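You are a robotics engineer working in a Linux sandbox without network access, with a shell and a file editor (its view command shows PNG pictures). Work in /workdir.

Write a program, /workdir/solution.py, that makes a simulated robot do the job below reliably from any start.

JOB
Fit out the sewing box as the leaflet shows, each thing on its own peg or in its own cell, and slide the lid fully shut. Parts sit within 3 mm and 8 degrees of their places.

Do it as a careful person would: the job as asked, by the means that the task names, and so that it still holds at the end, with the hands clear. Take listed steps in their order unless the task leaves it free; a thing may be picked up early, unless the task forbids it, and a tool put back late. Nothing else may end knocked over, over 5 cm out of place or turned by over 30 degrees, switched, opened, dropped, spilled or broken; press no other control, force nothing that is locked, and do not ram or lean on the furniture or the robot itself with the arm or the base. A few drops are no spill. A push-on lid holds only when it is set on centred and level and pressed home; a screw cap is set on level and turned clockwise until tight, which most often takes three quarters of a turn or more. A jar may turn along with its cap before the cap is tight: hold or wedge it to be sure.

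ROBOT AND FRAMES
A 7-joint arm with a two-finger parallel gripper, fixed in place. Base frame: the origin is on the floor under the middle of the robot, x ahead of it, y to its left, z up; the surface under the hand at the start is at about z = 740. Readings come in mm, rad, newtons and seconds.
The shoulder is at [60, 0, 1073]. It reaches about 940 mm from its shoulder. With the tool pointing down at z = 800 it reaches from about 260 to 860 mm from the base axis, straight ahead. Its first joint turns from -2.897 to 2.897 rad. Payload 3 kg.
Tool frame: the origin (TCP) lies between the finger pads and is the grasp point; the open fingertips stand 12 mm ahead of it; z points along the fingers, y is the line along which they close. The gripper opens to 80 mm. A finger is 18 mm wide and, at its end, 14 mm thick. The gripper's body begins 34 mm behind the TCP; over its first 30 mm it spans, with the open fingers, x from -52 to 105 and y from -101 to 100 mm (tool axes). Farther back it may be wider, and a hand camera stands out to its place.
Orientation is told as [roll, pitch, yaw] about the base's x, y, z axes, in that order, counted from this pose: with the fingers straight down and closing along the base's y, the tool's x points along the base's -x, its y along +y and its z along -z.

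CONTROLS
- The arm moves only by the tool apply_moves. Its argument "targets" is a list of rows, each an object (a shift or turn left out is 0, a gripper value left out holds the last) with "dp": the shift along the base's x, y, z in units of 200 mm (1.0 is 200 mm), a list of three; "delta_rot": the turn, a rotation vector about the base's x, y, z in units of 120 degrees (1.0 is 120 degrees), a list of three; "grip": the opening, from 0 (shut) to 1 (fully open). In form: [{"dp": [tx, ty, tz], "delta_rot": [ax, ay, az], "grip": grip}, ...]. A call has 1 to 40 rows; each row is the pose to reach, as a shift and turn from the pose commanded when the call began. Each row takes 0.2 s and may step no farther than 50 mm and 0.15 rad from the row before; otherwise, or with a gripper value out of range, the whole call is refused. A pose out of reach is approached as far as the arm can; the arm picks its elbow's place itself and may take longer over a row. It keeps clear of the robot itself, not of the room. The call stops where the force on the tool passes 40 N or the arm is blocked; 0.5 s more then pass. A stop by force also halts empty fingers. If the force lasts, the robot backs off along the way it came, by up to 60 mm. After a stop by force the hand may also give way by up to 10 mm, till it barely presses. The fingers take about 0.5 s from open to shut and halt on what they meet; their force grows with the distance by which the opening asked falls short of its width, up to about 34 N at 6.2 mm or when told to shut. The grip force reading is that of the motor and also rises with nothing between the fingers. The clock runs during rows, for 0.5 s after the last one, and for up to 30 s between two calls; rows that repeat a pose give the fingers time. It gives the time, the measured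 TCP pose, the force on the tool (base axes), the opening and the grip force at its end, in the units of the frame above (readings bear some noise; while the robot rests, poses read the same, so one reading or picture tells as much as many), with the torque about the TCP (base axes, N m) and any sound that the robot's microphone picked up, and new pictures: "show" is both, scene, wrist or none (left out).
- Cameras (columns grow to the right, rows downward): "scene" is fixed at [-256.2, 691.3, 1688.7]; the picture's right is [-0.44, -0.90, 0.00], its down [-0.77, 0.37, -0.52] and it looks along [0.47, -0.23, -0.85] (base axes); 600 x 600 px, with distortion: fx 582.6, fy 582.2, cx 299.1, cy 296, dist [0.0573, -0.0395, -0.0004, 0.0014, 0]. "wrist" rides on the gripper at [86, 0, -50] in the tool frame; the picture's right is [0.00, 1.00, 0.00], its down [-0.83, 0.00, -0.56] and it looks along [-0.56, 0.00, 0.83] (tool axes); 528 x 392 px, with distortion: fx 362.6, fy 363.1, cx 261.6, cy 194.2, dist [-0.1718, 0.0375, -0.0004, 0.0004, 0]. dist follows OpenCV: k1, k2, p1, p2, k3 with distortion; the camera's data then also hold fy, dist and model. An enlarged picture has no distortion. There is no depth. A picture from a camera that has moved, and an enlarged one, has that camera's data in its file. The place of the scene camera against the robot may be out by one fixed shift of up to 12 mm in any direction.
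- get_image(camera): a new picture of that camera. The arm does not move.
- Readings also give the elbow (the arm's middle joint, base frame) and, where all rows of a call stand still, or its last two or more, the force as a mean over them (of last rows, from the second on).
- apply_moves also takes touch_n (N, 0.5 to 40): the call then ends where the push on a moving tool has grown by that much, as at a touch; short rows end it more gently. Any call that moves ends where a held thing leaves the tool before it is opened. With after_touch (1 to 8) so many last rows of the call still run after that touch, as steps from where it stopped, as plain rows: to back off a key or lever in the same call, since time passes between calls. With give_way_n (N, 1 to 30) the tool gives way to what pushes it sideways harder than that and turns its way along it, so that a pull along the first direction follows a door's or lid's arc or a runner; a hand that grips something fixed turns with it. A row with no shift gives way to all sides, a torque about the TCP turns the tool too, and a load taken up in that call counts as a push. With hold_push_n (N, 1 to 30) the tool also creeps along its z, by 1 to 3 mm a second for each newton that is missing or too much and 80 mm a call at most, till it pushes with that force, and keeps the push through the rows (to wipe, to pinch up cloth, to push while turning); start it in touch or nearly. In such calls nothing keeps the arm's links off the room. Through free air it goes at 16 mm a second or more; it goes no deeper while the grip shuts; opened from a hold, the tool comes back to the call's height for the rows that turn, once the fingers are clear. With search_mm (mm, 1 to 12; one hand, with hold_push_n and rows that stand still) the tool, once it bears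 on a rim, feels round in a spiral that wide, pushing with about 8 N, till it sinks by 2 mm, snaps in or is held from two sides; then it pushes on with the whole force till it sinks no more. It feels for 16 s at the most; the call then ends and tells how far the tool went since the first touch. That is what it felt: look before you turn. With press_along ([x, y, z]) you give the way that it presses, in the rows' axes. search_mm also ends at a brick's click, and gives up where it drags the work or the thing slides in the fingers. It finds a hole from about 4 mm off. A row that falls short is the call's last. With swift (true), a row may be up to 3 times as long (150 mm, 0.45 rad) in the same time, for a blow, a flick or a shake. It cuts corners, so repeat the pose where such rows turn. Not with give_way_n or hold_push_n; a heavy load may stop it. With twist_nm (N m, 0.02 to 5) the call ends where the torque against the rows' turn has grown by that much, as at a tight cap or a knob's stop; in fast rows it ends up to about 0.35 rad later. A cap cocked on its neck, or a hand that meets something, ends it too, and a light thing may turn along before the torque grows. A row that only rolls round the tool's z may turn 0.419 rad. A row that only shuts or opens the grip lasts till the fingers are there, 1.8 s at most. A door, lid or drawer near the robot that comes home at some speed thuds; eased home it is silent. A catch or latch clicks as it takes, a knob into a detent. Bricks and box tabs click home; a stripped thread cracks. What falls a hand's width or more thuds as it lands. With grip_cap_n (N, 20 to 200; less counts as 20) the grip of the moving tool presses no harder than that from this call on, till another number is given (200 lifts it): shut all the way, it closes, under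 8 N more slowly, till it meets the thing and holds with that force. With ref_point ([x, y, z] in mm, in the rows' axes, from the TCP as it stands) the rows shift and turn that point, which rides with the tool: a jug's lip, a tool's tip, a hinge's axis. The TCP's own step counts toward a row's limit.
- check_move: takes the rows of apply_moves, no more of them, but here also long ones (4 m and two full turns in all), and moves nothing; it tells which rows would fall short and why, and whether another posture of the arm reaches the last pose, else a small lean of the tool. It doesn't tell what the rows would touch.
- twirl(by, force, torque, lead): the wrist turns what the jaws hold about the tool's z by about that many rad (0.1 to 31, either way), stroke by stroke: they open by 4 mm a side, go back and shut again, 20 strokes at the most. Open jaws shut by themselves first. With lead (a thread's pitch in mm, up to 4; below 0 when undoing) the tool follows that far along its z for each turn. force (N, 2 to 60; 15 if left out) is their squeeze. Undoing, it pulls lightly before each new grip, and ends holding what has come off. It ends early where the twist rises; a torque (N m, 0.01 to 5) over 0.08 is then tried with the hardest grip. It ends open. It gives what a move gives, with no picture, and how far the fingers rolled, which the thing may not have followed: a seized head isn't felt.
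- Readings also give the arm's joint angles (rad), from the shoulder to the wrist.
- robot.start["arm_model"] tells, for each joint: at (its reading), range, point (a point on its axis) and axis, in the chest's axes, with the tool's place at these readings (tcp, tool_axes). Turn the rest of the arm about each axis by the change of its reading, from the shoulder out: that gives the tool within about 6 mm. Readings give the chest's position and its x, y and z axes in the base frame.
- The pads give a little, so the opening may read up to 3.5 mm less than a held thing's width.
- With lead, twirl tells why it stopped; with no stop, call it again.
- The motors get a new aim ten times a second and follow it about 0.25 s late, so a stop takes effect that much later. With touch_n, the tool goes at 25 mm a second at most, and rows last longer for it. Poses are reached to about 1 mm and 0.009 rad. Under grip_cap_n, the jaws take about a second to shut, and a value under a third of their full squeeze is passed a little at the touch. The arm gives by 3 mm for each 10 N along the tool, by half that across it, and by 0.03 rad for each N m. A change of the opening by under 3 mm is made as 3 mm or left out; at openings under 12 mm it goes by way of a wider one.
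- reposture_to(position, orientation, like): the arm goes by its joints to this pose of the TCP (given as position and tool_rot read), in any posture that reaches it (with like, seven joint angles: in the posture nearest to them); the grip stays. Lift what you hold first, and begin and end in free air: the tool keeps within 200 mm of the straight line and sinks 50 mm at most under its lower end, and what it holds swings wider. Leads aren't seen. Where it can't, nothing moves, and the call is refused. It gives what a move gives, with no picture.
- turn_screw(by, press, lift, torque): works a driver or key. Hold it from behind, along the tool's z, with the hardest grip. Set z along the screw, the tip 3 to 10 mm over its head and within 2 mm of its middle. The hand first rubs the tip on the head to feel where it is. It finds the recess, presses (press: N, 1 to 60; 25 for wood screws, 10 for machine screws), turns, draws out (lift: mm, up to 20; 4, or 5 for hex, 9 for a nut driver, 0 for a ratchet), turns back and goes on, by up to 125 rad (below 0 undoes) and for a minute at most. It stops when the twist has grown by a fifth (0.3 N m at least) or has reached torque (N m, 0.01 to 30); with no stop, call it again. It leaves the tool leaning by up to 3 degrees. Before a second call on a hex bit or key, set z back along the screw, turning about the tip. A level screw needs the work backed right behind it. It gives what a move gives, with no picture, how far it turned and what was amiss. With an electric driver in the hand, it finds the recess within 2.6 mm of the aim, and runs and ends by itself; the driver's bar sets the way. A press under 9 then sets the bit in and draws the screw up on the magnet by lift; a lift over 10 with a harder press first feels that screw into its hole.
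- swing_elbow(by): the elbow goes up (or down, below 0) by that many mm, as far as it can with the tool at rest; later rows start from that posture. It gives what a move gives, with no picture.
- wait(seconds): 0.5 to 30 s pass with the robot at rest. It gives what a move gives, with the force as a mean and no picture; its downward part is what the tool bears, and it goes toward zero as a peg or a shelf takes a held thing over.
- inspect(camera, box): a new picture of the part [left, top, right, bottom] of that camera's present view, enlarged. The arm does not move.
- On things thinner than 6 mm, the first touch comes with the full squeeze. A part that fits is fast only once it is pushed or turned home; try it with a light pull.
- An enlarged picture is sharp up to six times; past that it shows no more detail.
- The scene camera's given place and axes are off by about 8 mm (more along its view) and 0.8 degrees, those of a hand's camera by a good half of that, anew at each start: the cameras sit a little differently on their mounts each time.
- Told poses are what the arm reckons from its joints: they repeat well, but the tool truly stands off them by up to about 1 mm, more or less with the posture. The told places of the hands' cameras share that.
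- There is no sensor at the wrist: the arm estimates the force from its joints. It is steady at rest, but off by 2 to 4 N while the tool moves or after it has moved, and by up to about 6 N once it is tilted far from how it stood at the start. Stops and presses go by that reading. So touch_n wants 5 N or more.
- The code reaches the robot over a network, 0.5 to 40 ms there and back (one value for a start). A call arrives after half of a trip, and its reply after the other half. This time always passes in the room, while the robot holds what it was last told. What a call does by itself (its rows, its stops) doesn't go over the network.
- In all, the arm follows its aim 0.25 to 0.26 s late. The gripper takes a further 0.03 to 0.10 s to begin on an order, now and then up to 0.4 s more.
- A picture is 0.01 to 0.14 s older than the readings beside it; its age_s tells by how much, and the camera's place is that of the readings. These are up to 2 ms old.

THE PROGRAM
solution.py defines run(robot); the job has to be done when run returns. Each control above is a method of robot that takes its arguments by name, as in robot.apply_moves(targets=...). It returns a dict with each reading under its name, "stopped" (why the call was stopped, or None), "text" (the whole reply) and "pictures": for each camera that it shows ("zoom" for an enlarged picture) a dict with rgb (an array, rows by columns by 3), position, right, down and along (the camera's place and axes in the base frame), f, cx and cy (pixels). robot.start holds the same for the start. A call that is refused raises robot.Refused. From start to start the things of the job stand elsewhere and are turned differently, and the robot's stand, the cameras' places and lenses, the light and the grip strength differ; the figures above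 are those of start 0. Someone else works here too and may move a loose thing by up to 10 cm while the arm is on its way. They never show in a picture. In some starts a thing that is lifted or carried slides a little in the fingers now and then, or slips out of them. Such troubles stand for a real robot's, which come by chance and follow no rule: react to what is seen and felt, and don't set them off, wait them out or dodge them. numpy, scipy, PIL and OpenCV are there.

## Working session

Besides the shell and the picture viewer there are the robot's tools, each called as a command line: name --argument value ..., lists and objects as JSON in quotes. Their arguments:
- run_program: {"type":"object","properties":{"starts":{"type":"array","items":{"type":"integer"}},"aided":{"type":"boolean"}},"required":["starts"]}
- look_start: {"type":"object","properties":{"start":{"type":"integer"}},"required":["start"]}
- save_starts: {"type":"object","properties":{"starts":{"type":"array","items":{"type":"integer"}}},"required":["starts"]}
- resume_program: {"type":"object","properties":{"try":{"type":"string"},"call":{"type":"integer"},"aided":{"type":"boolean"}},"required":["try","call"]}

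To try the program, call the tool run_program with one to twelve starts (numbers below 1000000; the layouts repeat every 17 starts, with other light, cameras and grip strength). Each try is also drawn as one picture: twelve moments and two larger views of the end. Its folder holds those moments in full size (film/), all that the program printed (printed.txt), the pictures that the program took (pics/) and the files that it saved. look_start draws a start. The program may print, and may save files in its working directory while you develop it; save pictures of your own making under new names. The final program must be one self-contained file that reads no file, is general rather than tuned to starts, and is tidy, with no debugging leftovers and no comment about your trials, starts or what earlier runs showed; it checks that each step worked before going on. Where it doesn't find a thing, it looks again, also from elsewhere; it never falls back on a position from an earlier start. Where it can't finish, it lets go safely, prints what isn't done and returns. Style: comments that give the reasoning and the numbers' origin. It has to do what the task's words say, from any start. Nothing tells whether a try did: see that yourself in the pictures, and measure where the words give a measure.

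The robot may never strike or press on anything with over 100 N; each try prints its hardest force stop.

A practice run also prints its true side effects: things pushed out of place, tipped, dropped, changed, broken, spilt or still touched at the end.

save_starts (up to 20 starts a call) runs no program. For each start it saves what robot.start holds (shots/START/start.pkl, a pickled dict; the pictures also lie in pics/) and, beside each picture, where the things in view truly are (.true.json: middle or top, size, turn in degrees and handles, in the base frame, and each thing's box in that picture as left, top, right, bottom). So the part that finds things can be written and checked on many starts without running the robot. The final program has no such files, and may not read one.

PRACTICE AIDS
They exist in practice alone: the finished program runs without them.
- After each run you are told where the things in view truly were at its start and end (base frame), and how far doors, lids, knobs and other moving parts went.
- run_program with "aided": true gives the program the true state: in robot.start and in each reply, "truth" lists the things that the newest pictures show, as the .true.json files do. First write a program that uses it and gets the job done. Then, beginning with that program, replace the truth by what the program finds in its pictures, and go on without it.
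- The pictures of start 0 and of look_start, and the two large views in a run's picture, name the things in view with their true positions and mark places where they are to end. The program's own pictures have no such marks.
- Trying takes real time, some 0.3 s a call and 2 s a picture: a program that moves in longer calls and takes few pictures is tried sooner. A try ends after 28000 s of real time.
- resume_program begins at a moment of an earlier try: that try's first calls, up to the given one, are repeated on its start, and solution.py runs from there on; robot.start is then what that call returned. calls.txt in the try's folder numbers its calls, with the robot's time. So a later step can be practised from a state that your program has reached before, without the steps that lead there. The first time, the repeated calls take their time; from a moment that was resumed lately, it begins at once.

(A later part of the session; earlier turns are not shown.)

```bash
cd /workdir && cat src/f_bench.py
```

```text
# ------------------------------------------------------------------- bench

class Stuck(Exception):
    """The job can't go on; the text tells why."""


def aimed(point, yaw, pitch, far):
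    """The tool pose that puts a point in the middle of the wrist picture, so far away."""
    return shift(*point) @ turn(Z, yaw) @ turn(Y, pitch) @ DOWN @ shift(*-carry(MOUNT, far * Z))


def best_of(found):
    return max(found, key=lambda pair: pair[0])


class Bench:
    """What is known of the table and the things on it, and the ways to look and move there."""

    def __init__(self, robot, box, lid, others):
        self.robot, self.arm, self.camera, self.scene = robot, Arm(robot), Camera(), Camera()
        self.box, self.lid, self.parts = box, lid, [box, lid, *others]
        self.board = None
        self.ground, self.leaflet, self.clutter = [], [], []
        self.held, self.hold = None, None       # the part in the fingers and its pose in the tool frame

    def known(self, *but):
        """The parts that stand somewhere known; one in the fingers doesn't count."""
        return [part for part in self.parts if part.pose is not None and part not in (self.held, *but)]

    def things(self, *but):
        return self.known(*but) + self.leaflet + self.clutter

    def obstacles(self, *but):
        return self.ground + self.things(*but)

    def cover(self, *but):
        """All that may hide something; the lid is milky enough to count."""
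        return self.known(*but) + self.leaflet + [self.held] * (self.held not in (None, *but))

    def in_box(self, points, margin=0):
        """Which points are in, over or within the margin of the box."""
        return (abs(carry(inv(self.box.pose), points)[..., :2]) - margin < (118, 75.5)).all(-1)

    def on_table(self, points):
        """Which points lie where a part may be: on the table, within 16 cm of the board."""
        x, y, _ = carry(inv(self.board), points).T
        return (abs(x) < BOARD_HALF[0] + 160) & (y > -BOARD_HALF[1] - 50) & (y < BOARD_HALF[1] + 160)

    # ---- moving

    def has_room(self, tools, mm, fine=False):
        """At which tool poses the open hand and its load have so much room."""
        obstacles = self.obstacles()
        room = clearance(obstacles, tools, OPEN, fine, mm)
        if self.held:
            load = np.array([carry(tool @ self.hold, self.held.shape.skin) for tool in tools])
            room = np.minimum(room, distance(obstacles, load, mm).min(1))
        return room >= mm

    def travel(self, goal, opening=None):
        """Up, across and down to a pose, as low as leaves 12 mm of room; tells whether it got there.
        If the arm's posture is in the way, it is tried once more from a fresh one."""
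        arm = self.arm
        for _ in range(2):
            arm.unwind()
            least_span = min(480, span(arm.aim[:3, 3]), span(goal[:3, 3]))
            for high in max(arm.aim[2, 3], goal[2, 3]) + np.arange(0, 400, 20):
                start, end = raised(arm.aim, high), raised(goal, high)
                tools = np.array(route(start, end, 15, least_span))
                if self.has_room(tools, 12).all() and self.has_room(tools, 12, fine=True).all():
                    break
            stride, poses = 30 if self.held else 45, []
            for a, b in itertools.pairwise([arm.aim, start, end, goal]):
                if not np.allclose(a, b):
                    # The arm lags behind: a repeated row keeps it from cutting the corner.
                    poses += route(a, b, stride, least_span) + [b]
            arrived = arm.follow(poses, opening)
            if not arm.stalled:
                break
        return arrived

    # ---- looking

    def snap(self):
        view = View(self.robot.get_image(camera="wrist")["pictures"]["wrist"], self.camera, self.arm.opening)
        if self.held:
            self.held.pose = view.tool @ self.hold
        return view

    def view_from(self, goal):
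        self.travel(goal, None if self.held else OPEN)
        return self.snap()

    def overview(self, point, yaw, pitch, far):
        """A view from high above, with less pitch where the arm couldn't reach so far."""
        goals = np.array([aimed(point, yaw, less, far) for less in np.arange(pitch, -30, -3)])
        return self.view_from(goals[np.maximum(strain(goals), 6).argmin()])

    def survey(self, swing=0):
        """Two rows of four views that overlap and cover the board and 15 cm round it."""
        yaw = heading(self.board[:3, 1]) + swing
        spots = [(x, -80, 30, 340) for x in (345, 115, -115, -345)]
        spots += [(x, 170, 25, 370) for x in (-345, -115, 115, 345)]
        return [self.overview(carry(self.board, (x, y, 5)), yaw, pitch, far) for x, y, pitch, far in spots]

    def look_at(self, points, far, cover, count=2):
        """Views of these points from different sides, chosen to hide little of them."""
        centre, views = points.mean(0), []
        goals = np.array([aimed(centre, yaw, pitch, far * factor) for yaw, pitch, factor
                          in grid(np.arange(0, 360, 20), (-20, -5, 10, 25), (1, 1.4))])
        eyes = (goals @ MOUNT)[:, :3, 3]
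        costs = strain(goals) + 6 * (norm(eyes - centre, axis=1) / far - 1)
        costs[~self.has_room(goals, 20)] = np.inf
        for thing in cover:
            if norm(thing.middle - centre) < thing.shape.radius + 100:
                back = inv(thing.pose)
                costs += [15 * thing.shape.hides(carry(back, points), carry(back, eye)).mean() for eye in eyes]
        # Long edges tell nothing along their length, so the views have to differ across a thing.
        extent = np.cov(points.T, bias=True) + 80 * np.eye(3)
        sights = unit((eyes - centre) @ np.linalg.cholesky(inv(extent)))
        while len(views) < count and np.isfinite(costs.min()):
            best = (costs + abs(spin(goals) - spin(self.arm.aim)) / 60).argmin()
            views.append(self.view_from(goals[best]))
            costs += 12 * ramp(sights @ sights[best], np.cos(0.8), np.cos(0.25))
        return views

    def look_at_part(self, part):
        points = carry(part.pose, part.kind.core[:16])
        return self.look_at(points, 145 + 0.9 * part.shape.radius, self.cover(part))

    def find(self, part, views, near=None, radius=np.inf, wanted=1):
        """Where in the views this part may be, as (likeness, pose), best first."""
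        others, cover, top = self.things(part), self.cover(part), self.board[2, 3] + BOARD_HEIGHT

        def allowed(points, inside=False):
            close = True if near is None else norm((points - near)[:, :2], axis=1) < radius
            right_side = True if part in (self.box, self.lid) else self.in_box(points) == inside
            return close & right_side & self.on_table(points) & (distance(others, points, 1) > 0)

        found = search(part.kind, views, [top - 3], allowed, cover, wanted)
        if near is not None and part is self.lid:
            found += search(part.kind, views, [top + SILL + 4], allowed, cover)
        elif near is not None and part is not self.box and self.in_box(near, 40):
            # In the box it may lie on the floor, on the block or on top of a peg.
            levels = top + FLOOR + np.array([0, 14, 28])
            found += search(part.kind, views, levels, lambda points: allowed(points, True), cover)
        return distinct(part.kind, found)

    def fit(self, part, views):
        """The part's likeness and pose in the views, if it is about where it is thought to be."""
        cover, spread = self.cover(part), spread_of(1.5, min(4, 90 / part.shape.radius))
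        return best_variant(part.kind, refine(part.shape, part.pose, views, spread, cover), views, cover)

    def guesses(self, part):
        """Places where the part may be, from ever wider searches."""
        if part.pose is not None:
            last = np.r_[part.middle[:2], self.board[2, 3]]
            yield part.pose
            yield from [pose for _, pose in self.find(part, self.look_at(last[None], 300, []), last)[:2]]
        for swing in (90, 0):
            yield from [pose for _, pose in self.find(part, self.survey(swing))[:3]]
            if part is not self.box:
                views = self.look_at(self.box.middle[None], 230 + swing / 2, [], 3)
                yield from [pose for _, pose in self.find(part, views, self.box.middle, 140)[:2]]

    def locate(self, part):
        """Measure a part from close by, after searching for it if need be.
        Gives the views that show it; none if it isn't found."""
        for guess in self.guesses(part):
            part.pose = guess
            views, expected = self.look_at_part(part), part.middle
            if part is not self.box and self.in_box(expected):
                self.track(self.box, views)
            found = [self.fit(part, views)] + ([self.fit_base(part, views)] if part is self.box else [])
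            if best_of(found)[0] < 0.6:
                found += self.find(part, views, expected, 25 + 0.3 * part.shape.radius)
            if best_of(found)[0] < LIKELY:
                found += self.find(part, views, expected)
            score, pose = best_of(found)
            if score > LIKELY and norm(carry(pose, part.shape.middle) - expected) > 25:
                part.pose = pose
                views = self.look_at_part(part)
                score, pose = self.fit(part, views)
            if score > LIKELY:
                part.pose = pose
                return views
        part.pose = None
        return []

    def find_tab(self, tape, views):
        """Turn the tape measure's pose so that x points to its metal tab; False if that doesn't
        show.  The tab is a gap in the yellow of the case, in views that face it."""
        tab, spins = grid([25.7, 27], [-2.2, 0, 2.2], [6.5, 9, 11.5]), stances((X, 0, 360, 180))
        votes, seen = np.zeros((2, len(spins)))

        def tally(views):
            for view, (i, spun) in itertools.product(views, enumerate(spins)):
                pose = tape.pose @ spun
                eye = carry(inv(pose), view.eye)
                if abs(heading(eye - tab[0])) < 50:
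                    points = carry(pose, tab[tape.shape.hides(tab, 2 * tab[0] - eye, 1)])
                    pixels = view.project(points[view.sees(points, self.cover())])
                    votes[i] += (1 - 2 / 255 * sample(view.mask("yellow"), pixels)).sum()
                    seen[i] += len(pixels)
            return views

        def face(i):
            flank = carry(tape.pose @ spins[i], [(18.2, -17.5, 4), (25.2, 0, 4), (18.2, 17.5, 4)])
            return tally(self.look_at(flank, 160, self.cover(), 1))

        views = list(tally(views))
        for i in (0, 60, 120, 30, 90, 150, *range(15, 180, 30)):
            if votes.max() < 4 and seen[i] < 4:
                views += face(i)
        views += face(votes.argmax())
        tape.pose = tape.pose @ spins[votes.argmax()]
        align_tab(tape, views)
        return votes.max() >= 4

    def fit_base(self, base, views):
        """Likeness and pose of the box, the block or the holder, which are light and get shoved a little.
        Rightly placed, the box has a likeness of about 0.65, but slid along its walls still up to 0.5."""
        cover, fits = self.cover(base), []
        shoves = sorted(grid(*[range(-21, 22, 7)] * 2), key=norm) if base is self.box else [(0, 0)]
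        for mm, shove, handicap in ((1.2, (0, 0), 1), *((3, shove, 0.9) for shove in shoves)):
            spread = spread_of((mm, mm, 0.4), (0.02, 0.02, mm / 3))
            pose = refine(base.shape, base.pose @ shift(*shove), views, spread, cover)
            fits.append((handicap * likeness(base.kind, pose, views, cover), pose))
            if len(fits) > 1 and best_of(fits)[0] > 0.55:
                break
        return best_of(fits)

    def track(self, part, views):
        """Follow a base; tells whether the views show it near where it was.  The block is half hidden."""
        score, pose = self.fit_base(part, views)
        seen = score > (SURE if part is self.box else 0.2)
        if seen:
            self.move(part, pose)
        return seen

    def move(self, base, pose):
        """Note a new pose of a base; what is in the box has gone along."""
        change = pose @ inv(base.pose)
        for part in self.known(base) if base is self.box else []:
            if self.in_box(part.middle):
                part.pose = change @ part.pose
        base.pose = pose

    def relocate(self, base):
        """Measure a base anew, wherever it is now."""
        before = base.pose
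        found = self.locate(base)
        after, base.pose = base.pose, before
        if not found:
            raise Stuck(f"the {base.kind.name} is no longer in sight")
        self.move(base, min((after @ same for same in base.kind.alike), key=lambda p: norm(rotvec(before, p))))

    def follow_bases(self, bases, views):
        for base in bases:
            if not self.track(base, views):
                self.relocate(base)

    def watch_box(self):
        """An enlarged view of the box from the fixed camera."""
        whole = View(self.robot.start["pictures"]["scene"], self.scene)
        middle, half = whole.project(self.box.middle) - MARGIN, 190 * whole.scale(self.box.middle)
        corners = np.clip(np.r_[middle - half, middle + half], 0, whole.rgb.shape[0] - 2 * MARGIN)
        reply = self.robot.inspect(camera="scene", box=[int(c) for c in corners])
        return View(reply["pictures"]["zoom"], self.scene)

    def box_marks(self, watch):
        """Points, 4 mm apart, at which a watch shows the box's wood or what is in it."""
        points = carry(self.box.pose, grid(np.arange(-135, 136, 4), np.arange(-92, 93, 4), [DIVIDER_HEIGHT]))
        warm = np.maximum.reduce([watch.mask(colour) for colour in ("brown", "wood", "red", "yellow")])
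        return points[sample(cv2.dilate(warm, np.ones((5, 5))), watch.project(points)) > 128]

    def clear_watch(self):
        """A watch that shows a fair share of the box's 2400 marks; the elbow may have to get out of the way."""
        for mm in (-70, -70, 300):
            if len(self.box_marks(watch := self.watch_box())) > 600:
                return watch
            self.arm.swing_elbow(mm)
        return self.watch_box()

    def box_shift(self, before, after):
        """The way that the box has gone between two watches, by matching its marks.
        The fixed camera is off by a centimetre or two, but that doesn't change."""
        points = self.box_marks(before)
        tones = sample(before.tones, before.project(points))

        def unlike(way):
            moved = sample(after.tones, after.project(points + way))
            return np.minimum(norm(moved - tones, axis=1), 3).sum()

        rough = min(grid(*[np.arange(-100, 101, 4)] * 2, [0]), key=unlike)
        way = min(rough + grid(*[np.arange(-3, 4)] * 2, [0]), key=unlike)
        return way * (unlike(way) < 0.8 * unlike(np.zeros(3)))

    # ---- taking stock

    def rough_board(self):
        """The board as the fixed camera shows it, good to about 3 cm."""
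        picture = self.robot.start["pictures"]["scene"]
        for yaw in (0, 40, -80):
            if yaw:     # the arm may have hidden it
                self.arm.go(shift(*SHOULDER) @ turn(Z, yaw) @ shift(*-SHOULDER) @ self.arm.aim)
                picture = self.robot.get_image(camera="scene")["pictures"]["scene"]
            self.scene.balance([picture])
            board = find_board([View(picture, self.scene)], TABLE + BOARD_HEIGHT)
            if board is not None:
                return board
        raise Stuck("the blue board is not in sight")

    def find_box(self, views):
        """Find the box, and on it calibrate the wrist camera."""
        top = self.board[2, 3] + BOARD_HEIGHT
        rough = [guess for view in views for guess in propose(BOX, BOX.usual, view, top, self.on_table, ())]
        for _, pose, _ in sorted(rough, key=lambda guess: -guess[0])[:3]:
            middle = carry(pose, BOX.shape.middle)
            around = [self.overview(middle, bearing(middle) + yaw, pitch, 290)
                      for yaw, pitch in ((-75, 5), (-40, 35), (0, -10), (45, 30), (90, 0), (130, 25))]
            # Views with the box off their middle keep its heading apart from the camera's roll.
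            around += [view for view in views if view.sees(carry(pose, BOX.shape.edges[:, :3])).mean() > 0.4]
            fits = []
            for start in (pose, pose @ half_turn(Z)):       # only the low sill tells its ends apart
                self.camera.error = np.eye(4)
                fitted = calibrate(self.camera, BOX.shape, calibrate(self.camera, BOX.shape, start, around), around)
                fits.append((likeness(BOX, fitted, around), (fitted, self.camera.error)))
            score, (pose, self.camera.error) = best_of(fits)
            # A good camera gives 0.67 here, and half of that with the ends mistaken.
            if score > 0.37:
                self.camera.clarity = min(1.0, score / 0.67) ** 1.3
                return pose
        raise Stuck("the sewing box is not in sight")

    def take_stock(self):
        """Find everything before anything is moved, so that the hand can keep clear of it."""
        self.board = self.rough_board()
        views = self.survey()
        self.camera.balance([{"rgb": view.rgb} for view in views])
        self.box.pose = self.find_box(views)
        self.board = find_board(views, self.box.pose[2, 3])
        if self.board is None:
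            raise Stuck("the blue board is not in sight")
        table = Shape(1).solid((-900, 900), (-600, 600), (-200, 0))
        self.ground = [Thing(board_shape(), self.board), Thing(table, self.board)]
        self.leaflet, self.clutter = find_leaflet(views[4:], self.board), find_clutter(views, self.board)
        # Big things first: they hide the small ones.
        kinds = sorted({part.kind for part in self.parts[1:]},
                       key=lambda kind: (kind is not RACK, -kind.shape.radius, kind.name))
        sure = [self.box]
        for kind in kinds:
            parts = [part for part in self.parts if part.kind is kind]
            for part, (score, pose) in zip(parts, self.find(parts[0], views, wanted=len(parts))):
                part.pose = pose
                sure += [part] * bool(score > SURE)
        for part in self.parts:
            if part not in sure:
                self.locate(part)
```

```bash
cd /workdir && cat src/e_arm.py
```

```text
# --------------------------------------------------------------------- arm

SHOULDER = np.array([60.0, 0.0, 1073.0])
OPEN = 80.0


def twist(poses):
    """The tool's turn about the upright (degrees), its lean left aside."""
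    r = poses[..., :3, :3] @ DOWN[:3, :3]
    return np.degrees(np.arctan2(r[..., 1, 0] - r[..., 0, 1], r[..., 0, 0] + r[..., 1, 1]))


def bearing(points):
    return np.degrees(np.arctan2(points[..., 1], points[..., 0] - SHOULDER[0]))


def spin(poses):
    """How far the last joint is from the middle of its range, which spans 164 degrees each way."""
    return wrap(twist(poses) - bearing(poses[..., :3, 3]) - 45)


def span(points):
    """How far out the points are from the first joint's axis."""
    return norm((points - SHOULDER)[..., :2], axis=-1)


def strain(poses):
    """A cost for how awkward each tool pose is; infinite where it is out of reach.

    By the arm's model the wrist's centre lies 207 mm behind the TCP and 88 mm toward the
    shoulder.  Upper arm (327 mm) and forearm (393 mm) keep it 205 to 719 mm from the shoulder.
    The wrist bends back by 33 degrees at most, and near straight the arm may wind it round.
    """
    def arccos(values):
        return np.degrees(np.arccos(np.clip(values, -1, 1)))

    ahead = poses[..., :3, 2]
    wrist = poses[..., :3, 3] - 207 * ahead - SHOULDER
    wrist = wrist - 88 * unit(wrist - (wrist * ahead).sum(-1, keepdims=True) * ahead)
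    reach, outward = norm(wrist, axis=-1), unit(wrist * (1, 1, 0))
    # Angles from straight up; the forearm's own axis lies 12 degrees off the line from elbow to wrist.
    forearm = arccos(wrist[..., 2] / reach) + arccos((393 ** 2 + reach ** 2 - 327 ** 2) / (786 * reach)) + 12
    bend = 180 - np.degrees(np.arctan2((ahead * outward).sum(-1), -ahead[..., 2])) - forearm
    tilt, roll, turned = arccos(-ahead[..., 2]), arccos(poses[..., 2, 1]) - 90, abs(spin(poses))
    cost = (tilt / 25) ** 2 + (roll / 12) ** 2 + 4 * (
        ramp(reach, 665, 710) + ramp(reach, 275, 220) + ramp(turned, 110, 150) + ramp(bend, 10, -25))
    return np.where((reach > 710) | (reach < 220) | (turned > 150) | (tilt > 58) | (bend < -30), np.inf, cost)


def route(start, end, stride, least_span=0):
    """Poses on the way to end, at most stride mm and 0.13 rad apart: straight, but bowed out round
    the robot to the least span.  The hand turns that way round which keeps the last joint in its range."""
    leans = [rotvec(turn(Z, twist(pose)) @ DOWN, pose) for pose in (start, end)]
    count = 1
    while True:
        poses = [start]
        for t in np.arange(1, count + 1) / count:
            point = (1 - t) * start[:3, 3] + t * end[:3, 3]
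            point += unit((point - SHOULDER) * (1, 1, 0)) * max(0, least_span - span(point))
            upright = turn(Z, bearing(point) + 45 + (1 - t) * spin(start) + t * spin(end)) @ DOWN
            poses.append(nudge(upright, np.r_[point, (1 - t) * leans[0] + t * leans[1]], np.zeros(3)))
        excess = max(max(norm((b - a)[:3, 3]) / stride, norm(rotvec(a, b)) / 0.13)
                     for a, b in itertools.pairwise(poses))
        if excess <= 1:
            return poses[1:]
        count = int(count * excess) + 1


def raised(pose, z):
    """The pose lifted to at least that height."""
    return shift(z=max(0.0, z - pose[2, 3])) @ pose


@lru_cache(maxsize=100)
def hand_points(opening, fine):
    """Points on the hand in the tool frame, and the extra room that each should get.
    Without fine only the corners are given."""
    def between(low, high, step):
        return np.linspace(low, high, int((high - low) / step) + 2 if fine else 2)

    # A finger by its z: half width, inner and outer face.  It is straight for
    # 18 mm from the tip and then bends outward to its mount.
    zs, halves, inners, outers = np.array([(-34, 11, 11, 26), (-22, 9, 10, 25), (-4, 9, 0, 15), (TIP, 9, 0, 14.3)]).T
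    points = []
    for z in np.unique(np.r_[zs, between(zs[0], TIP, 2.5)]):
        half, inner, outer = (np.interp(z, zs, values) for values in (halves, inners, outers))
        xs, ys = between(-half, half, 3), between(inner, outer, 3)
        points += [(x, s * (opening / 2 + y), z) for x, y in grid(xs, ys) for s in (-1, 1)
                   if z == TIP or abs(x) == half or y == outer]
    fingers = len(points)
    # Body, the block at its back, the camera, and the wrist above them.
    for xs, ys, zs in (((-20, 20), (-101, 101), (-50, -35)), ((-32, 32), (-103, 103), (-100, -55)),
                       ((-52, -28), (-18, 18), (-75, -45)), ((70, 100), (-22, 22), (-69, -47)),
                       ((70, 110), (-22, 22), (-100, -66)), ((-55, 55), (-55, 55), (-280, -100))):
        block = grid(between(*xs, 12), between(*ys, 12), between(*zs, 25))
        points += [p for p in block if p[0] in xs or p[1] in ys or p[2] == zs[1]]
    return np.array(points), 3.0 * (np.arange(len(points)) >= fingers)


def clearance(things, tools, opening, fine=True, most=10.0):
    """The least room, up to most, between the hand and the things at each tool pose."""
    points, extra = hand_points(round(opening), fine)
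    spots = points @ tools[:, :3, :3].transpose(0, 2, 1) + tools[:, None, :3, 3]
    return np.minimum((distance(things, spots, most + 3) - extra).min(1), most)


class Dropped(Exception):
    """The held thing has left the fingers."""


class Arm:
    """Moves by absolute tool poses, in the frame in which the wrist camera's place is told."""

    def __init__(self, robot):
        self.robot = robot
        camera_says = told_pose(robot.start["pictures"]["wrist"]) @ inv(MOUNT)
        self.offset = camera_says[:3, 3] - robot.start["position"]
        self.read(robot.start)
        self.aim = self.pose
        self.load = 0.0         # the opening read as the held thing was gripped; 0 with empty fingers
        self.stalled = False    # whether the joints couldn't follow a move

    def read(self, reply):
        self.pose = shift(*(reply["position"] + self.offset))
        self.pose[:3, :3] = Rotation.from_euler("xyz", reply["tool_rot"]).as_matrix() @ DOWN[:3, :3]
        self.opening, self.joints = reply["gripper_width"], reply["joint angles"]

    def rows(self, poses):
        return [{"dp": list((pose[:3, 3] - self.aim[:3, 3]) / 200),
                 "delta_rot": list(rotvec(self.aim, pose) / np.radians(120))} for pose in poses]

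    def follow(self, poses, opening=None, **options):
        """Go through the poses; tells whether the last one was reached without a stop."""
        while poses:
            # A row tells its turn from where the call began, so keep that under half a turn.
            count = next((i for i, p in enumerate(poses[:40]) if norm(rotvec(self.aim, p)) > 2.8), 40)
            leg, poses = poses[:count], poses[count:]
            grip = {} if opening is None else {"grip": min(opening / OPEN, 1.0)}
            reply = self.robot.apply_moves(targets=[row | grip for row in self.rows(leg)], **options)
            self.read(reply)
            if self.load and self.opening < max(0.8, self.load / 2):
                self.aim = self.pose
                raise Dropped
            miss = np.r_[self.pose[:3, 3] - leg[-1][:3, 3], rotvec(leg[-1], self.pose)]
            if reply["stopped"] or norm(miss[:3]) > 2.5 or norm(miss[3:]) > 0.025:
                self.aim = self.pose
                self.stalled |= "out of reach" in reply["text"] or "blocked" in str(reply["stopped"])
                return False
            # The next rows count from the pose commanded, which the readings only
            # scatter round: follow them slowly.
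            self.aim = nudge(leg[-1], 0.25 * miss, leg[-1][:3, 3])
        return True

    def go(self, pose, stride=20):
        return self.follow(route(self.aim, pose, stride))

    def feel(self, pose, slow=15, touch=7):
        """Go there unless something is touched; the last slow mm at 10 mm/s,
        since the arm runs on for a quarter of a second after a touch."""
        way = self.aim[:3, 3] - pose[:3, 3]
        near = shift(*(unit(way) * slow)) @ pose
        poses = route(self.aim, near, 5) + route(near, pose, 2) if norm(way) > slow else route(self.aim, pose, 2)
        return self.follow(poses, touch_n=touch)

    def rise(self, mm):
        """Straight up, gently at first."""
        start = shift(z=min(mm, 12)) @ self.aim
        return self.follow(route(self.aim, start, 5) + route(start, shift(z=mm) @ self.aim, 20))

    def grip(self, opening):
        self.load = 0.0
        self.read(self.robot.apply_moves(targets=[{"grip": min(opening / OPEN, 1.0)}]))

    def change_posture(self, control, **arguments):
        with contextlib.suppress(self.robot.Refused):
            self.read(control(**arguments))
        self.aim = self.pose

    def swing_elbow(self, mm):
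        self.change_posture(self.robot.swing_elbow, by=mm)

    def unwind(self):
        """The arm picks its own posture and can wind its 3rd and 5th joints up toward their ends,
        where no pose is reached any more.  Then go high over everything and back to the first posture."""
        if self.stalled or abs(self.joints[2]) > 1.7 or abs(self.joints[4]) > 2.1:
            start = self.robot.start
            for _ in range(int(TABLE + 340 - self.aim[2, 3]) // 40):
                self.follow([shift(z=40) @ self.aim])
            self.change_posture(self.robot.reposture_to, position=start["position"],
                                orientation=start["tool_rot"], like=start["joint angles"])
            self.stalled = False


# ---------------------------------------------------------------- planning

class Options:
    """One end of a transfer: what each grip costs at each pose that the thing may have
    there.  The costs start too low and are worked out only where they may matter."""

    def __init__(self, grips, poses, costs, obstacles, play, shunned=(), rolls=(0,)):
        """With rolls, the pads may also stand askew by so many degrees: closing, they tip the thing."""
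        self.grips, self.obstacles, self.play = grips, obstacles, play
        square = np.array(poses) @ np.array([grip.pose for grip in grips])[:, None]
        self.tools = np.hstack([square @ shift(z=TIP - 3) @ turn(X, roll) @ shift(z=3 - TIP) for roll in rolls])
        askew = np.outer([grip.width for grip in grips], np.repeat(np.abs(rolls), len(poses))) / 50
        self.plain = strain(self.tools) + np.resize(costs, askew.shape[1]) + askew
        for tool in shunned:
            apart = abs(self.tools - tool)
            self.plain += 4 * ((apart[..., :3, :3].max((2, 3)) < 0.2) & (apart[..., :3, 3].max(2) < 15))
        self.costs, self.room = self.plain.copy(), np.zeros(self.plain.shape)
        self.least = self.costs.min(1)
        self.checks = np.zeros(self.plain.shape, int)

    def prefer(self, tool):
        """Charge for turning the hand away from this pose."""
        self.plain += abs(spin(self.tools) - spin(tool)) / 15
        self.costs = self.plain.copy()

    def improve(self, g):
        """Check the best pose for this grip one step further; False if nothing is left to check."""
        best = self.costs[g].argmin()
        if self.checks[g, best] == 2:
            return False
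        fine = bool(self.checks[g, best])
        cheapest = np.argsort(self.costs[g])[:50]
        some = [best] if fine else cheapest[(self.checks[g, cheapest] == 0) & np.isfinite(self.costs[g, cheapest])]
        room = clearance(self.obstacles, self.tools[g, some], self.grips[g].width + self.play, fine)
        crowding = np.where(room > 0.4, 12 / np.clip(room, 0.4, 8) - 1.5, np.inf)
        self.room[g, some], self.costs[g, some] = room, self.plain[g, some] + crowding
        self.checks[g, some] += 1
        self.least[g] = self.costs[g].min()
        return True


class Plan:
    """The cheapest grip that suits all ends; for each end the index of the thing's
    pose, the tool's pose and the room round the hand.  Its cost is infinite if none does."""

    def __init__(self, *ends):
        grips = ends[0].grips
        own = np.array([grip.cost for grip in grips])
        while True:
            totals = own + sum(end.least for end in ends)
            g = totals.argmin()
            if np.isinf(totals[g]) or not any(end.improve(g) for end in ends):
                break
        self.cost, self.grip = totals[g], grips[g]
        self.picks = [end.costs[g].argmin() for end in ends]
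        self.tools = [end.tools[g, i] for end, i in zip(ends, self.picks)]
        self.rooms = [end.room[g, i] for end, i in zip(ends, self.picks)]
```

```bash
cd /workdir && cat src/d_things.py
```

```text
# ------------------------------------------------------------------ things

def stances(*rests):
    """Turns in which a thing may rest, from (axis, tilt, sweep, count): tilted so
    about that axis, then turned to count headings over sweep degrees."""
    return [turn(Z, sweep * i / count) @ turn(axis, tilt)
            for axis, tilt, sweep, count in rests for i in range(count)]


def half_turn(axis, z=0.0):
    return shift(z=z) @ turn(axis, 180) @ shift(z=-z)


class Grip:
    """A way to hold a thing: the tool's pose in the thing's frame, the width
    between the pads, and a cost that grows as the hold gets less sure."""

    def __init__(self, pose, width, cost=0.0):
        self.pose, self.width, self.cost = pose, width, cost


def pinch(point, closing, tilt, width, cost):
    """The grip with the middle of the fingertips at a point, closing along that
    heading (0 is the thing's y) and tilted so far about the closing line."""
    return Grip(shift(*point) @ turn(Z, closing) @ turn(Y, tilt) @ DOWN @ shift(z=-TIP), width, cost)


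def barrel_grips(width, low, high, tilts, closings=(0,), at=(0, 0)):
    """Grips across a round body that is about that wide from low to high."""
    grips, heights = [], np.arange(low + 0.25, high, 0.5)
    axis = np.c_[np.tile(at, (len(heights), 1)), heights]
    for tilt, closing, depth in itertools.product(tilts, closings, (3.5, 5, 7, 10, 14)):
        grip = pinch((*at, high - depth if abs(tilt) < 90 else low + depth), closing, tilt, width, 0)
        x, _, z = carry(inv(grip.pose), axis).T
        on_pad = 0.5 * ((abs(x) < 9) & (z < TIP) & (z > TIP - 18)).sum()
        if on_pad >= 3:
            grip.cost = 24 / min(on_pad, 12) - 2
            grips.append(grip)
    return grips


def waist_grips(width, waist, offsets, tilts):
    """Grips across a lying round body, at its waist or so far off it; the fingertips reach past its axis."""
    return [Grip(shift(z=waist + offset) @ turn(Y, side * tilt) @ DOWN @ shift(z=past - TIP),
                 width, 12 / past - 1.5 + offset / 3)
            for offset, tilt, side, past in itertools.product(offsets, tilts, (-1, 1), (2, 4, 7))]


def end_grips(radius, height):
    """Grips on the two flat ends of a spool, to get a lying one out of a tight spot."""
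    return [Grip(shift(radius - depth, 0, height / 2) @ turn(Y, 90) @ turn(Z, 90) @ DOWN @ shift(z=-TIP),
                 height, 24 / depth) for depth in (4, 6, 9, 13)]


def divider_grips(offsets, ribs=()):
    """By its faces from above; lying flat it offers only its long edges, or a pair of ribs."""
    grips = [pinch((x, 0, DIVIDER_HEIGHT - depth), closing, tilt, 5, abs(x) / 8 + 14 / depth - 1)
             for x in offsets for depth in (9, 14) for closing in (0, 180) for tilt in range(-45, 46, 15)]
    for x, side, closing, tilt in itertools.product(offsets, (-1, 1), (0, 180), (-50, -45, -40, 0, 40, 45, 50)):
        # The pads' corner leads; it stays 0.9 mm over what the plate lies on.
        flat = turn(X, 90 * side) @ shift(z=-DIVIDER_HEIGHT / 2)
        grip = pinch((1.5 * x, 0, 9 * abs(np.sin(np.radians(tilt))) - 1.6), closing, tilt, 0, 0)
        grips.append(Grip(inv(flat) @ grip.pose, DIVIDER_HEIGHT, 8))
    for x, side, tilt in itertools.product(ribs, (-1, 1), (35, 40, 45, 50, 60, 75, 90, 105, 120)):
        # The pads' corner leads; it stays 1 mm clear of the plate.
        point = x, -3.5 - 9 * abs(np.cos(np.radians(tilt))), 24 if tilt <= 50 else 17
        grips.append(pinch(point, 90 * side, -side * tilt, 13.5, 6))
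    return grips


def block_grips():
    """Its cell leaves no room beside it, so it is best held by two of its pins."""
    grips = []
    for flip, tilt in itertools.product((0, 180), (-30, -15, 0, 15, 30)):
        for depth in (5, 7, 10):
            z, cost = PIN_TOP - depth, 24 / depth - 2
            grips += [pinch((0, y, z), 90 + flip, tilt, 36.2, cost + 0.5) for y in (-19, 19)]
            grips += [pinch((x, 0, z), flip, tilt, 43.2, cost + 0.5) for x in (-15.5, 15.5)]
        grips += [pinch((0, 0, 8), closing + flip, tilt, width, 0) for closing, width in ((90, 56), (0, 66))]
    return grips


class Kind:
    """What a sort of thing looks like, how it may rest and how it may be held.

    rests: the stances that a search tries; the first is the usual one.
    wobble: how far (degrees, about its own axes) it may be from the nearest of them.
    twins: half turns that only its small details tell from the true pose.
    alike: turns that make no difference to it.
    above: the height from which on it has its colour.
    """

    def __init__(self, name, shape, colour, rests, wobble=7, twins=(), alike=(), above=0, grips=()):
        self.name, self.shape, self.colour, self.grips = name, shape, colour, grips
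        self.wobble, self.twins, self.alike = wobble, twins, list(alike) or [np.eye(4)]
        self.core = shape.core[shape.core[:, 2] > above][:40]
        self.stances = [self.grounded(stance) for stance in stances(*rests)]
        self.usual = rests[0][3]
        self.is_round = self.usual == 1
        # For each stance a point near the middle, then a dozen more to test for colour.
        anchor = self.core[norm(self.core - self.core.mean(0), axis=1).argmin()]
        self.probes = np.array([carry(stance, np.vstack([anchor, self.core[:12]])) for stance in self.stances])

    def grounded(self, stance):
        points = np.vstack([self.shape.edges[:, :3], self.shape.skin])
        return shift(z=-carry(stance, points)[:, 2].min()) @ stance


UPRIGHT, LEANING = (X, 0, 0, 1), (X, 20, 360, 8)
SPOOL_RESTS = [UPRIGHT, LEANING, (X, 44, 360, 12), (X, 70, 360, 12), (X, 90, 180, 12)]
SPINS = stances((X, 0, 360, 24))
TILTS, STEEP_TILTS = [-45, -30, -22, -15, -7, 0, 7, 15, 22, 30, 45], [52, 60, 68, 75, 80, 85, 90]


def spool_kind(name, colour, flange, thread, height, lip, bore):
    either_end = SPINS + [spin @ half_turn(Y, height / 2) for spin in SPINS]
    grips = (barrel_grips(2 * flange, 0, height, TILTS) + end_grips(flange, height)
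             + waist_grips(2 * flange, height / 2, (0, height / 3), STEEP_TILTS))
    return Kind(name, spool_shape(flange, thread, height, lip, bore), colour, SPOOL_RESTS,
                alike=either_end, grips=grips)


DIVIDER_TURNS = [half_turn(axis, DIVIDER_HEIGHT / 2) for axis in (X, Y, Z)]
BOX = Kind("box", box_shape(), "brown", [(X, 0, 180, 60)], (0.1, 0.1, 1.5), [half_turn(Z)], above=20)
RACK = Kind("divider holder", rack_shape(), "wood", [(X, 0, 180, 45)], (1, 1, 2))
# The knob is off the lid's middle: only pads before and behind it keep the nose from sinking.
LID = Kind("lid", lid_shape(), "brown",
           [(X, 0, 360, 120), *((axis, s * tilt, 360, 60) for axis, tilt in ((Y, 12), (X, 22)) for s in (-1, 1))],
           (4, 3, 1.5), above=3,
           grips=barrel_grips(23.8, 11.4, 22.1, range(-30, 31, 15), (90, 270), (KNOB_X, 0)))
LONG = Kind("long divider", divider_shape(109.5, (-SHORT_X, SHORT_X)), "wood",
            [(X, 0, 180, 72), (X, -90, 180, 72)], (6, 2, 1.5), DIVIDER_TURNS,
            grips=divider_grips((0, -18, 18), (-SHORT_X, SHORT_X)))
SHORT = Kind("short divider", divider_shape(SHORT_HALF, ()), "wood",
             [(X, 0, 180, 36), (X, 90, 180, 30), (Y, 90, 180, 18), (X, 60, 360, 36), (X, 30, 360, 36)], (8, 4, 4),
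             alike=[np.eye(4)] + DIVIDER_TURNS, grips=divider_grips((0, -12, 12)))
BLOCK = Kind("bobbin block", block_shape(), "wood", [(X, 0, 180, 30)], 4,
             alike=[np.eye(4), half_turn(Z)], grips=block_grips())
REELS = [spool_kind(f"{colour} reel", colour, 12.95, 12.1, 34, 2, 3.9)
         for colour in ("pink", "orange", "green", "purple")]
BOBBIN = spool_kind("bobbin", "cream", 10.1, 9.3, 11.7, 1, 3.1)
THIMBLE = Kind("thimble", thimble_shape(), "brass", [UPRIGHT, LEANING, (X, 86, 360, 24), (X, 180, 0, 1)], 7,
               [half_turn(X, 10.4)], SPINS, grips=barrel_grips(16.5, 1, 17, TILTS + list(range(135, 226, 15)))
               + waist_grips(16.5, 10, (0, 4, 8), STEEP_TILTS + [105]))
# The pads keep 30 degrees away from the tape's tab, which is at its x.
TAPE = Kind("tape measure", tape_shape(), "yellow", [UPRIGHT, LEANING, (X, 90, 180, 12)],
            grips=barrel_grips(50, 3, 15, (-30, -15, -7, 0, 7, 15, 30), np.r_[-60:61:10, 120:241:10]))
TAB = Shape(0.6).brick((24.8, 28), (-2.8, 2.8), (5.2, 12.8))
CUSHION = Kind("pincushion", cushion_shape(), "red", [UPRIGHT, LEANING, (X, 90, 360, 16)], above=17,
               alike=stances((X, 0, 360, 36)), grips=barrel_grips(49.6, 0, 13.7, TILTS))


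class Thing:
    def __init__(self, shape, pose):
        self.shape, self.pose = shape, pose

    @property
    def middle(self):
        return carry(self.pose, self.shape.middle)


def distance(things, points, most):
    """How far each point is from the nearest of the things, up to most."""
    flat = points.reshape(-1, 3)
    gaps, low, high = np.full(len(flat), float(most)), flat.min(0), flat.max(0)
    for thing in things:
        if norm(np.clip(thing.middle, low, high) - thing.middle) < thing.shape.radius + most:
            gaps = np.minimum(gaps, thing.shape.distance(carry(inv(thing.pose), flat), most))
    return gaps.reshape(points.shape[:-1])


class Part(Thing):
    """A thing of a known kind; its pose is None while it is not found."""

    def __init__(self, kind):
        super().__init__(kind.shape, None)
        self.kind = kind

    @property
    def can_roll(self):
        return self.kind.is_round and abs(self.pose[2, 2]) < 0.25


# --------------------------------------------------------------- searching

# A true thing has a likeness of 0.4 to 0.8; chance fits mostly stay under 0.3.
LIKELY, SURE = 0.3, 0.42


def likeness(kind, pose, views, cover=()):
    """From 0 to 1, how well the views bear out such a thing at this pose: its edges
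    are there, its colour fills it, and that colour ends at its contour."""
    edges, inside, outside = [], [], []
    for m in match_all(views, kind.shape, pose, cover, 1.0):
        # Edges of a rare direction count for more, or any two parallel lines would do.
        ways = np.rint(np.angle(m.normals @ [1, 1j]) * 4 / np.pi).astype(int) % 4
        shares = np.bincount(ways)[ways] ** -0.5
        weights = m.support() / m.view.camera.clarity
        edges.append(weights * shares / shares.mean())
        mask, core = m.view.mask(kind.colour), carry(pose, kind.core)
        inside.append(sample(mask, m.view.project(core[m.view.sees(core, cover)])) / 255)
        outside.append(1 - sample(mask, m.pixels + m.outward * (2 + m.scale))[m.outward.any(1)] / 255)
    if not edges:
        return 0.0
    edges, inside, outside = map(np.concatenate, (edges, inside, outside))
    if len(inside) < 4 or len(outside) < 5:
        return 0.0
    return edges.sum() / (len(edges) + 10) * min(1.0, inside.mean() / 0.8) * (0.45 + 0.55 * outside.mean())


def align_tab(tape, views):
    """Turn the tape measure's pose by up to 20 degrees, to where the views that face its tab show that best."""
    def fit(pose):
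        matches = match_all(facing, TAB, pose, [tape], 1.0)
        return sum(m.support().sum() for m in matches) / (20 + sum(m.count for m in matches))

    facing = [view for view in views if abs(heading(carry(inv(tape.pose), view.eye) - TAB.middle)) < 80]
    tape.pose = max((tape.pose @ turn(Z, degrees) for degrees in sorted(range(-20, 21), key=abs)), key=fit)


def propose(kind, count, view, level, allowed, cover):
    """Rough poses, with scores, where one view shows something like this kind resting
    at the given level in one of its first count stances; allowed(points) limits where."""
    mask, shape, probes = view.mask(kind.colour), kind.shape, kind.probes[:count]
    scale = view.scale(view.meet(view.centre[None], level)[0])
    size = 2 * round(4 * scale) + 1
    seeds = cv2.morphologyEx(mask, cv2.MORPH_OPEN, np.ones((3, 3)))
    seeds = (cv2.morphologyEx(seeds, cv2.MORPH_CLOSE, np.ones((size, size))) > 128) & view.valid
    stride = max(1, round(0.8 * shape.step * scale))
    pixels = np.argwhere(seeds[::stride, ::stride])[:, ::-1] * stride
    if not len(pixels):
        return []
    points = view.meet(pixels, level + shape.middle[2])
    keep = allowed(points)
    pixels = pixels[keep][view.sees(points[keep], cover)]

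    def flat(offsets):
        return np.rint(offsets).astype(int) @ [1, mask.shape[1]]

    # Within a small tile of the picture, a moved thing is just a moved outline.
    tiles, found = (pixels // (64 * max(1, scale))) @ [1, 100], []
    for tile in np.unique(tiles):
        spots = pixels[tiles == tile]
        origin = spots.mean(0)
        anchors = view.meet(np.tile(origin, (count, 1)), level + probes[:, 0, 2:])
        moves = anchors - probes[:, 0]
        offsets = flat(view.project(probes[:, 1:] + moves[:, None]) - origin)
        filled = mask.take(flat(spots)[:, None] + offsets[:, None], mode="clip").mean(2) / 255
        for i in np.nonzero(filled.max(1) > 0.7)[0]:
            pose, good = shift(*moves[i]) @ kind.stances[i], filled[i] > 0.7
            sight = unit((view.eye - carry(pose, shape.middle)) @ pose[:3, :3])
            starts, ends = view.project(carry(pose, shape.sketch(tuple(np.rint(8 * sight)))))
            ways = unit(ends - starts) @ [1, 1j]
            grain = view.grain.take(flat(spots[good])[:, None] + flat(starts - origin), mode="clip")
            score = filled[i, good] * np.maximum(-(grain * ways.conj() ** 2).real, 0).mean(1)
            best = view.meet(spots[good][[score.argmax()]], anchors[i, 2])[0]
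            found.append((score.max(), shift(*(best - anchors[i])) @ pose, view))
    return found


def best_variant(kind, pose, views, cover):
    """Of the pose, its twins and the nearest plain rest, the one that fits best,
    with its likeness.  The less likely ones have to fit clearly better."""
    shape, poses = kind.shape, [pose]
    if kind is LONG:
        # Its long edges fit as well when it is slid along them.
        slid = [pose @ shift(x) @ ends for x in np.arange(-40, 40, 2) for ends in (np.eye(4), half_turn(Z))]
        best = max(slid, key=lambda p: likeness(kind, p, views[:2], cover))
        poses = [refine(shape, best, views, spread_of(1, (2, 0.5, 0.5), about=best[:3, :3]), cover)]
    poses += [refine(shape, poses[0] @ twin, views, spread_of(0.8, 30 / shape.radius), cover) for twin in kind.twins]
    score, pose = max(((likeness(kind, p, views, cover) * (0.9 if p[2, 2] < -0.5 else 1), p) for p in poses),
                      key=lambda pair: pair[0])
    up = pose[2, :3]
    rest = min((np.sign(up[2] + 1e-9) * Z, unit([up[0], up[1], 0])), key=lambda axis: angle(axis, up))
    if angle(rest, up) < 20:
        lean = unit(np.cross(pose[:3, :3] @ rest, Z)) * np.radians(angle(rest, up))
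        level = nudge(pose, np.r_[0, 0, 0, lean], carry(pose, shape.middle))
        level = refine(shape, level, views, spread_of(1, (0.02, 0.02, 60 / shape.radius)), cover)
        if (level_score := likeness(kind, level, views, cover)) > 0.93 * score:
            return max(score, level_score), level
    return score, pose


def search(kind, views, levels, allowed, cover=(), wanted=1):
    """Poses of things of this kind in the views, as (likeness, pose), best first.
    The unusual stances are tried only if the usual ones leave a doubt."""
    shape, found = kind.shape, []
    for count in sorted({kind.usual, len(kind.stances)}):
        rough = [guess for view in views for level in levels
                 for guess in propose(kind, count, view, level, allowed, cover)]
        rough.sort(key=lambda guess: -guess[0])
        tried = []
        for score, pose, view in rough:
            if len(tried) == 4 + 4 * wanted or score < 0.4 * rough[0][0]:
                break
            middle = carry(pose, shape.middle)
            near = [other for other in tried if norm(carry(other, shape.middle) - middle) < 0.6 * shape.radius]
            sure = [other for like, other in found if like > SURE]
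            if (len(near) >= 3 or any(norm(rotvec(other, pose)) < 0.05 for other in near)
                    or any(norm(carry(other, shape.middle) - middle) < 0.6 * shape.radius for other in sure)):
                continue
            tried.append(pose)
            seeing = [v for v in views if v.sees(carry(pose, kind.core), cover).mean() > 0.4]
            seeing = sorted(seeing, key=lambda v: (v is not view, -v.scale(middle)))[:4]
            # One view leaves the distance open: the thing may stand a board's height lower.
            sight = unit(middle - view.eye)
            across = unit(np.cross(sight, view.pose[:3, 0]))
            axes = np.c_[across, np.cross(sight, across), sight]
            pose = refine(shape, pose, seeing, spread_of((1.5, 1.5, 6), kind.wobble, axes, pose[:3, :3]), cover)
            if (distance(cover, carry(pose, kind.core), 1) < 0).mean() < 0.3 \
                    and likeness(kind, pose, seeing, cover) > LIKELY / 2:
                found = distinct(kind, found + [best_variant(kind, pose, seeing, cover)])
            if sum(like > SURE for like, _ in found) >= wanted:
                return found
    return found


def distinct(kind, found):
    """The finds, best first, without those that overlap a better one."""
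    kept = []
    for score, pose in sorted(found, key=lambda pair: -pair[0]):
        others = [Thing(kind.shape, other) for _, other in kept]
        if (distance(others, carry(pose, kind.core), 3) < 2).mean() < 0.2:
            kept.append((score, pose))
    return kept


def plan_points(views, colours, z, least_area):
    """Points of the level z in big patches that most views show in these colours."""
    share = sum(view.from_above(np.maximum.reduce([view.mask(c) for c in colours]), z).astype(np.float32)
                for view in views)
    seen = sum(view.from_above(np.full_like(view.valid, 255, np.uint8), z).astype(np.float32) for view in views)
    patches = cv2.morphologyEx(np.uint8(share > 0.6 * seen + 1), cv2.MORPH_OPEN, np.ones((5, 5)))
    _, labels, stats, _ = cv2.connectedComponentsWithStats(patches)
    big = stats[:, cv2.CC_STAT_AREA] * PLAN_STEP ** 2 > least_area
    return np.argwhere(big[labels] & (labels > 0))[:, ::-1] * PLAN_STEP - PLAN_HALF


def find_board(views, top):
    """The blue board's pose, with y away from the robot; None if too little shows."""
    points = plan_points(views, ["deep blue"], top, 12000)
    if len(points) * PLAN_STEP ** 2 < 60000:
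        return None
    middle, sides, degrees = cv2.minAreaRect(np.float32(points))
    pose = shift(*middle, top - BOARD_HEIGHT) @ turn(Z, degrees + 90 * (sides[0] < sides[1]))
    return pose @ turn(Z, 180 * (pose[:2, 1] @ middle < 0))


def find_clutter(views, board):
    """Coloured heaps far bigger than any part, as 20 mm posts 60 mm high."""
    points = plan_points(views, ["pink", "yellow", "red", "green", "purple"], board[2, 3] + 30, 4000)
    clutter = Shape(1)
    for x, y in np.unique(points // 20, axis=0) * 20:
        clutter.solid((x, x + 20), (y, y + 20), (0, 60))
    return [Thing(clutter, shift(z=board[2, 3]))] if len(points) else []


def find_leaflet(views, board):
    """The leaflet behind the board, from points of its print that two views share.
    It leans back by 30 degrees and is 420 x 310 mm; all under it counts as solid."""
    sift, points = cv2.SIFT_create(contrastThreshold=0.01), [np.zeros((0, 3))]
    marks = [(view, *sift.detectAndCompute(view.rgb, np.uint8(view.valid))) for view in views]
    for (a, a_keys, a_codes), (b, b_keys, b_codes) in itertools.combinations(marks, 2):
        pairs = cv2.BFMatcher(crossCheck=True).match(a_codes, b_codes)
        u = unit(a.meet(np.array([a_keys[p.queryIdx].pt for p in pairs]), 0) - a.eye)
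        v = unit(b.meet(np.array([b_keys[p.trainIdx].pt for p in pairs]), 0) - b.eye)
        normal = np.cross(u, v)
        reach = (np.cross(b.eye - a.eye, v) * normal).sum(1) / (normal ** 2).sum(1)
        points.append((a.eye + u * reach[:, None])[(abs(unit(normal) @ (b.eye - a.eye)) < 1.2) & (reach > 50)])
    points = carry(inv(board), np.vstack(points))
    points = points[(points[:, 2] > 15) & (points[:, 1] > BOARD_HALF[1])]
    faces = [turn(Z, yaw) @ shift(y=foot) @ turn(X, -30)
             for yaw, foot in grid(np.arange(-25, 25, 0.5), np.arange(BOARD_HALF[1], 400, 2))]
    hits = [(abs(carry(inv(face), points)[:, 1]) < 2.5).sum() for face in faces]
    if max(hits) < 10:
        return []
    face = board @ faces[np.argmax(hits)]
    # Its pale ends hardly show, but the two dark sides of the box in its last panel do.
    sides = grid([73.5, 177.5], [0], np.arange(25, 76, 5))

    def darkness(x, view):
        points = carry(face @ shift(x), sides)
        left, on, right = (sample(view.tones[..., 1], view.project(points + off * face[:3, 0]))
                           for off in (-7, 0, 7))
        return (np.minimum(left, right) - on)[view.sees(points)].sum()

    x = max(np.arange(-250, 250, 1.5), key=lambda x: sum(darkness(x, view) for view in views))
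    return [Thing(Shape(1).solid((-212, 212), (-2, 150), (0, 315)), face @ shift(x))]
```

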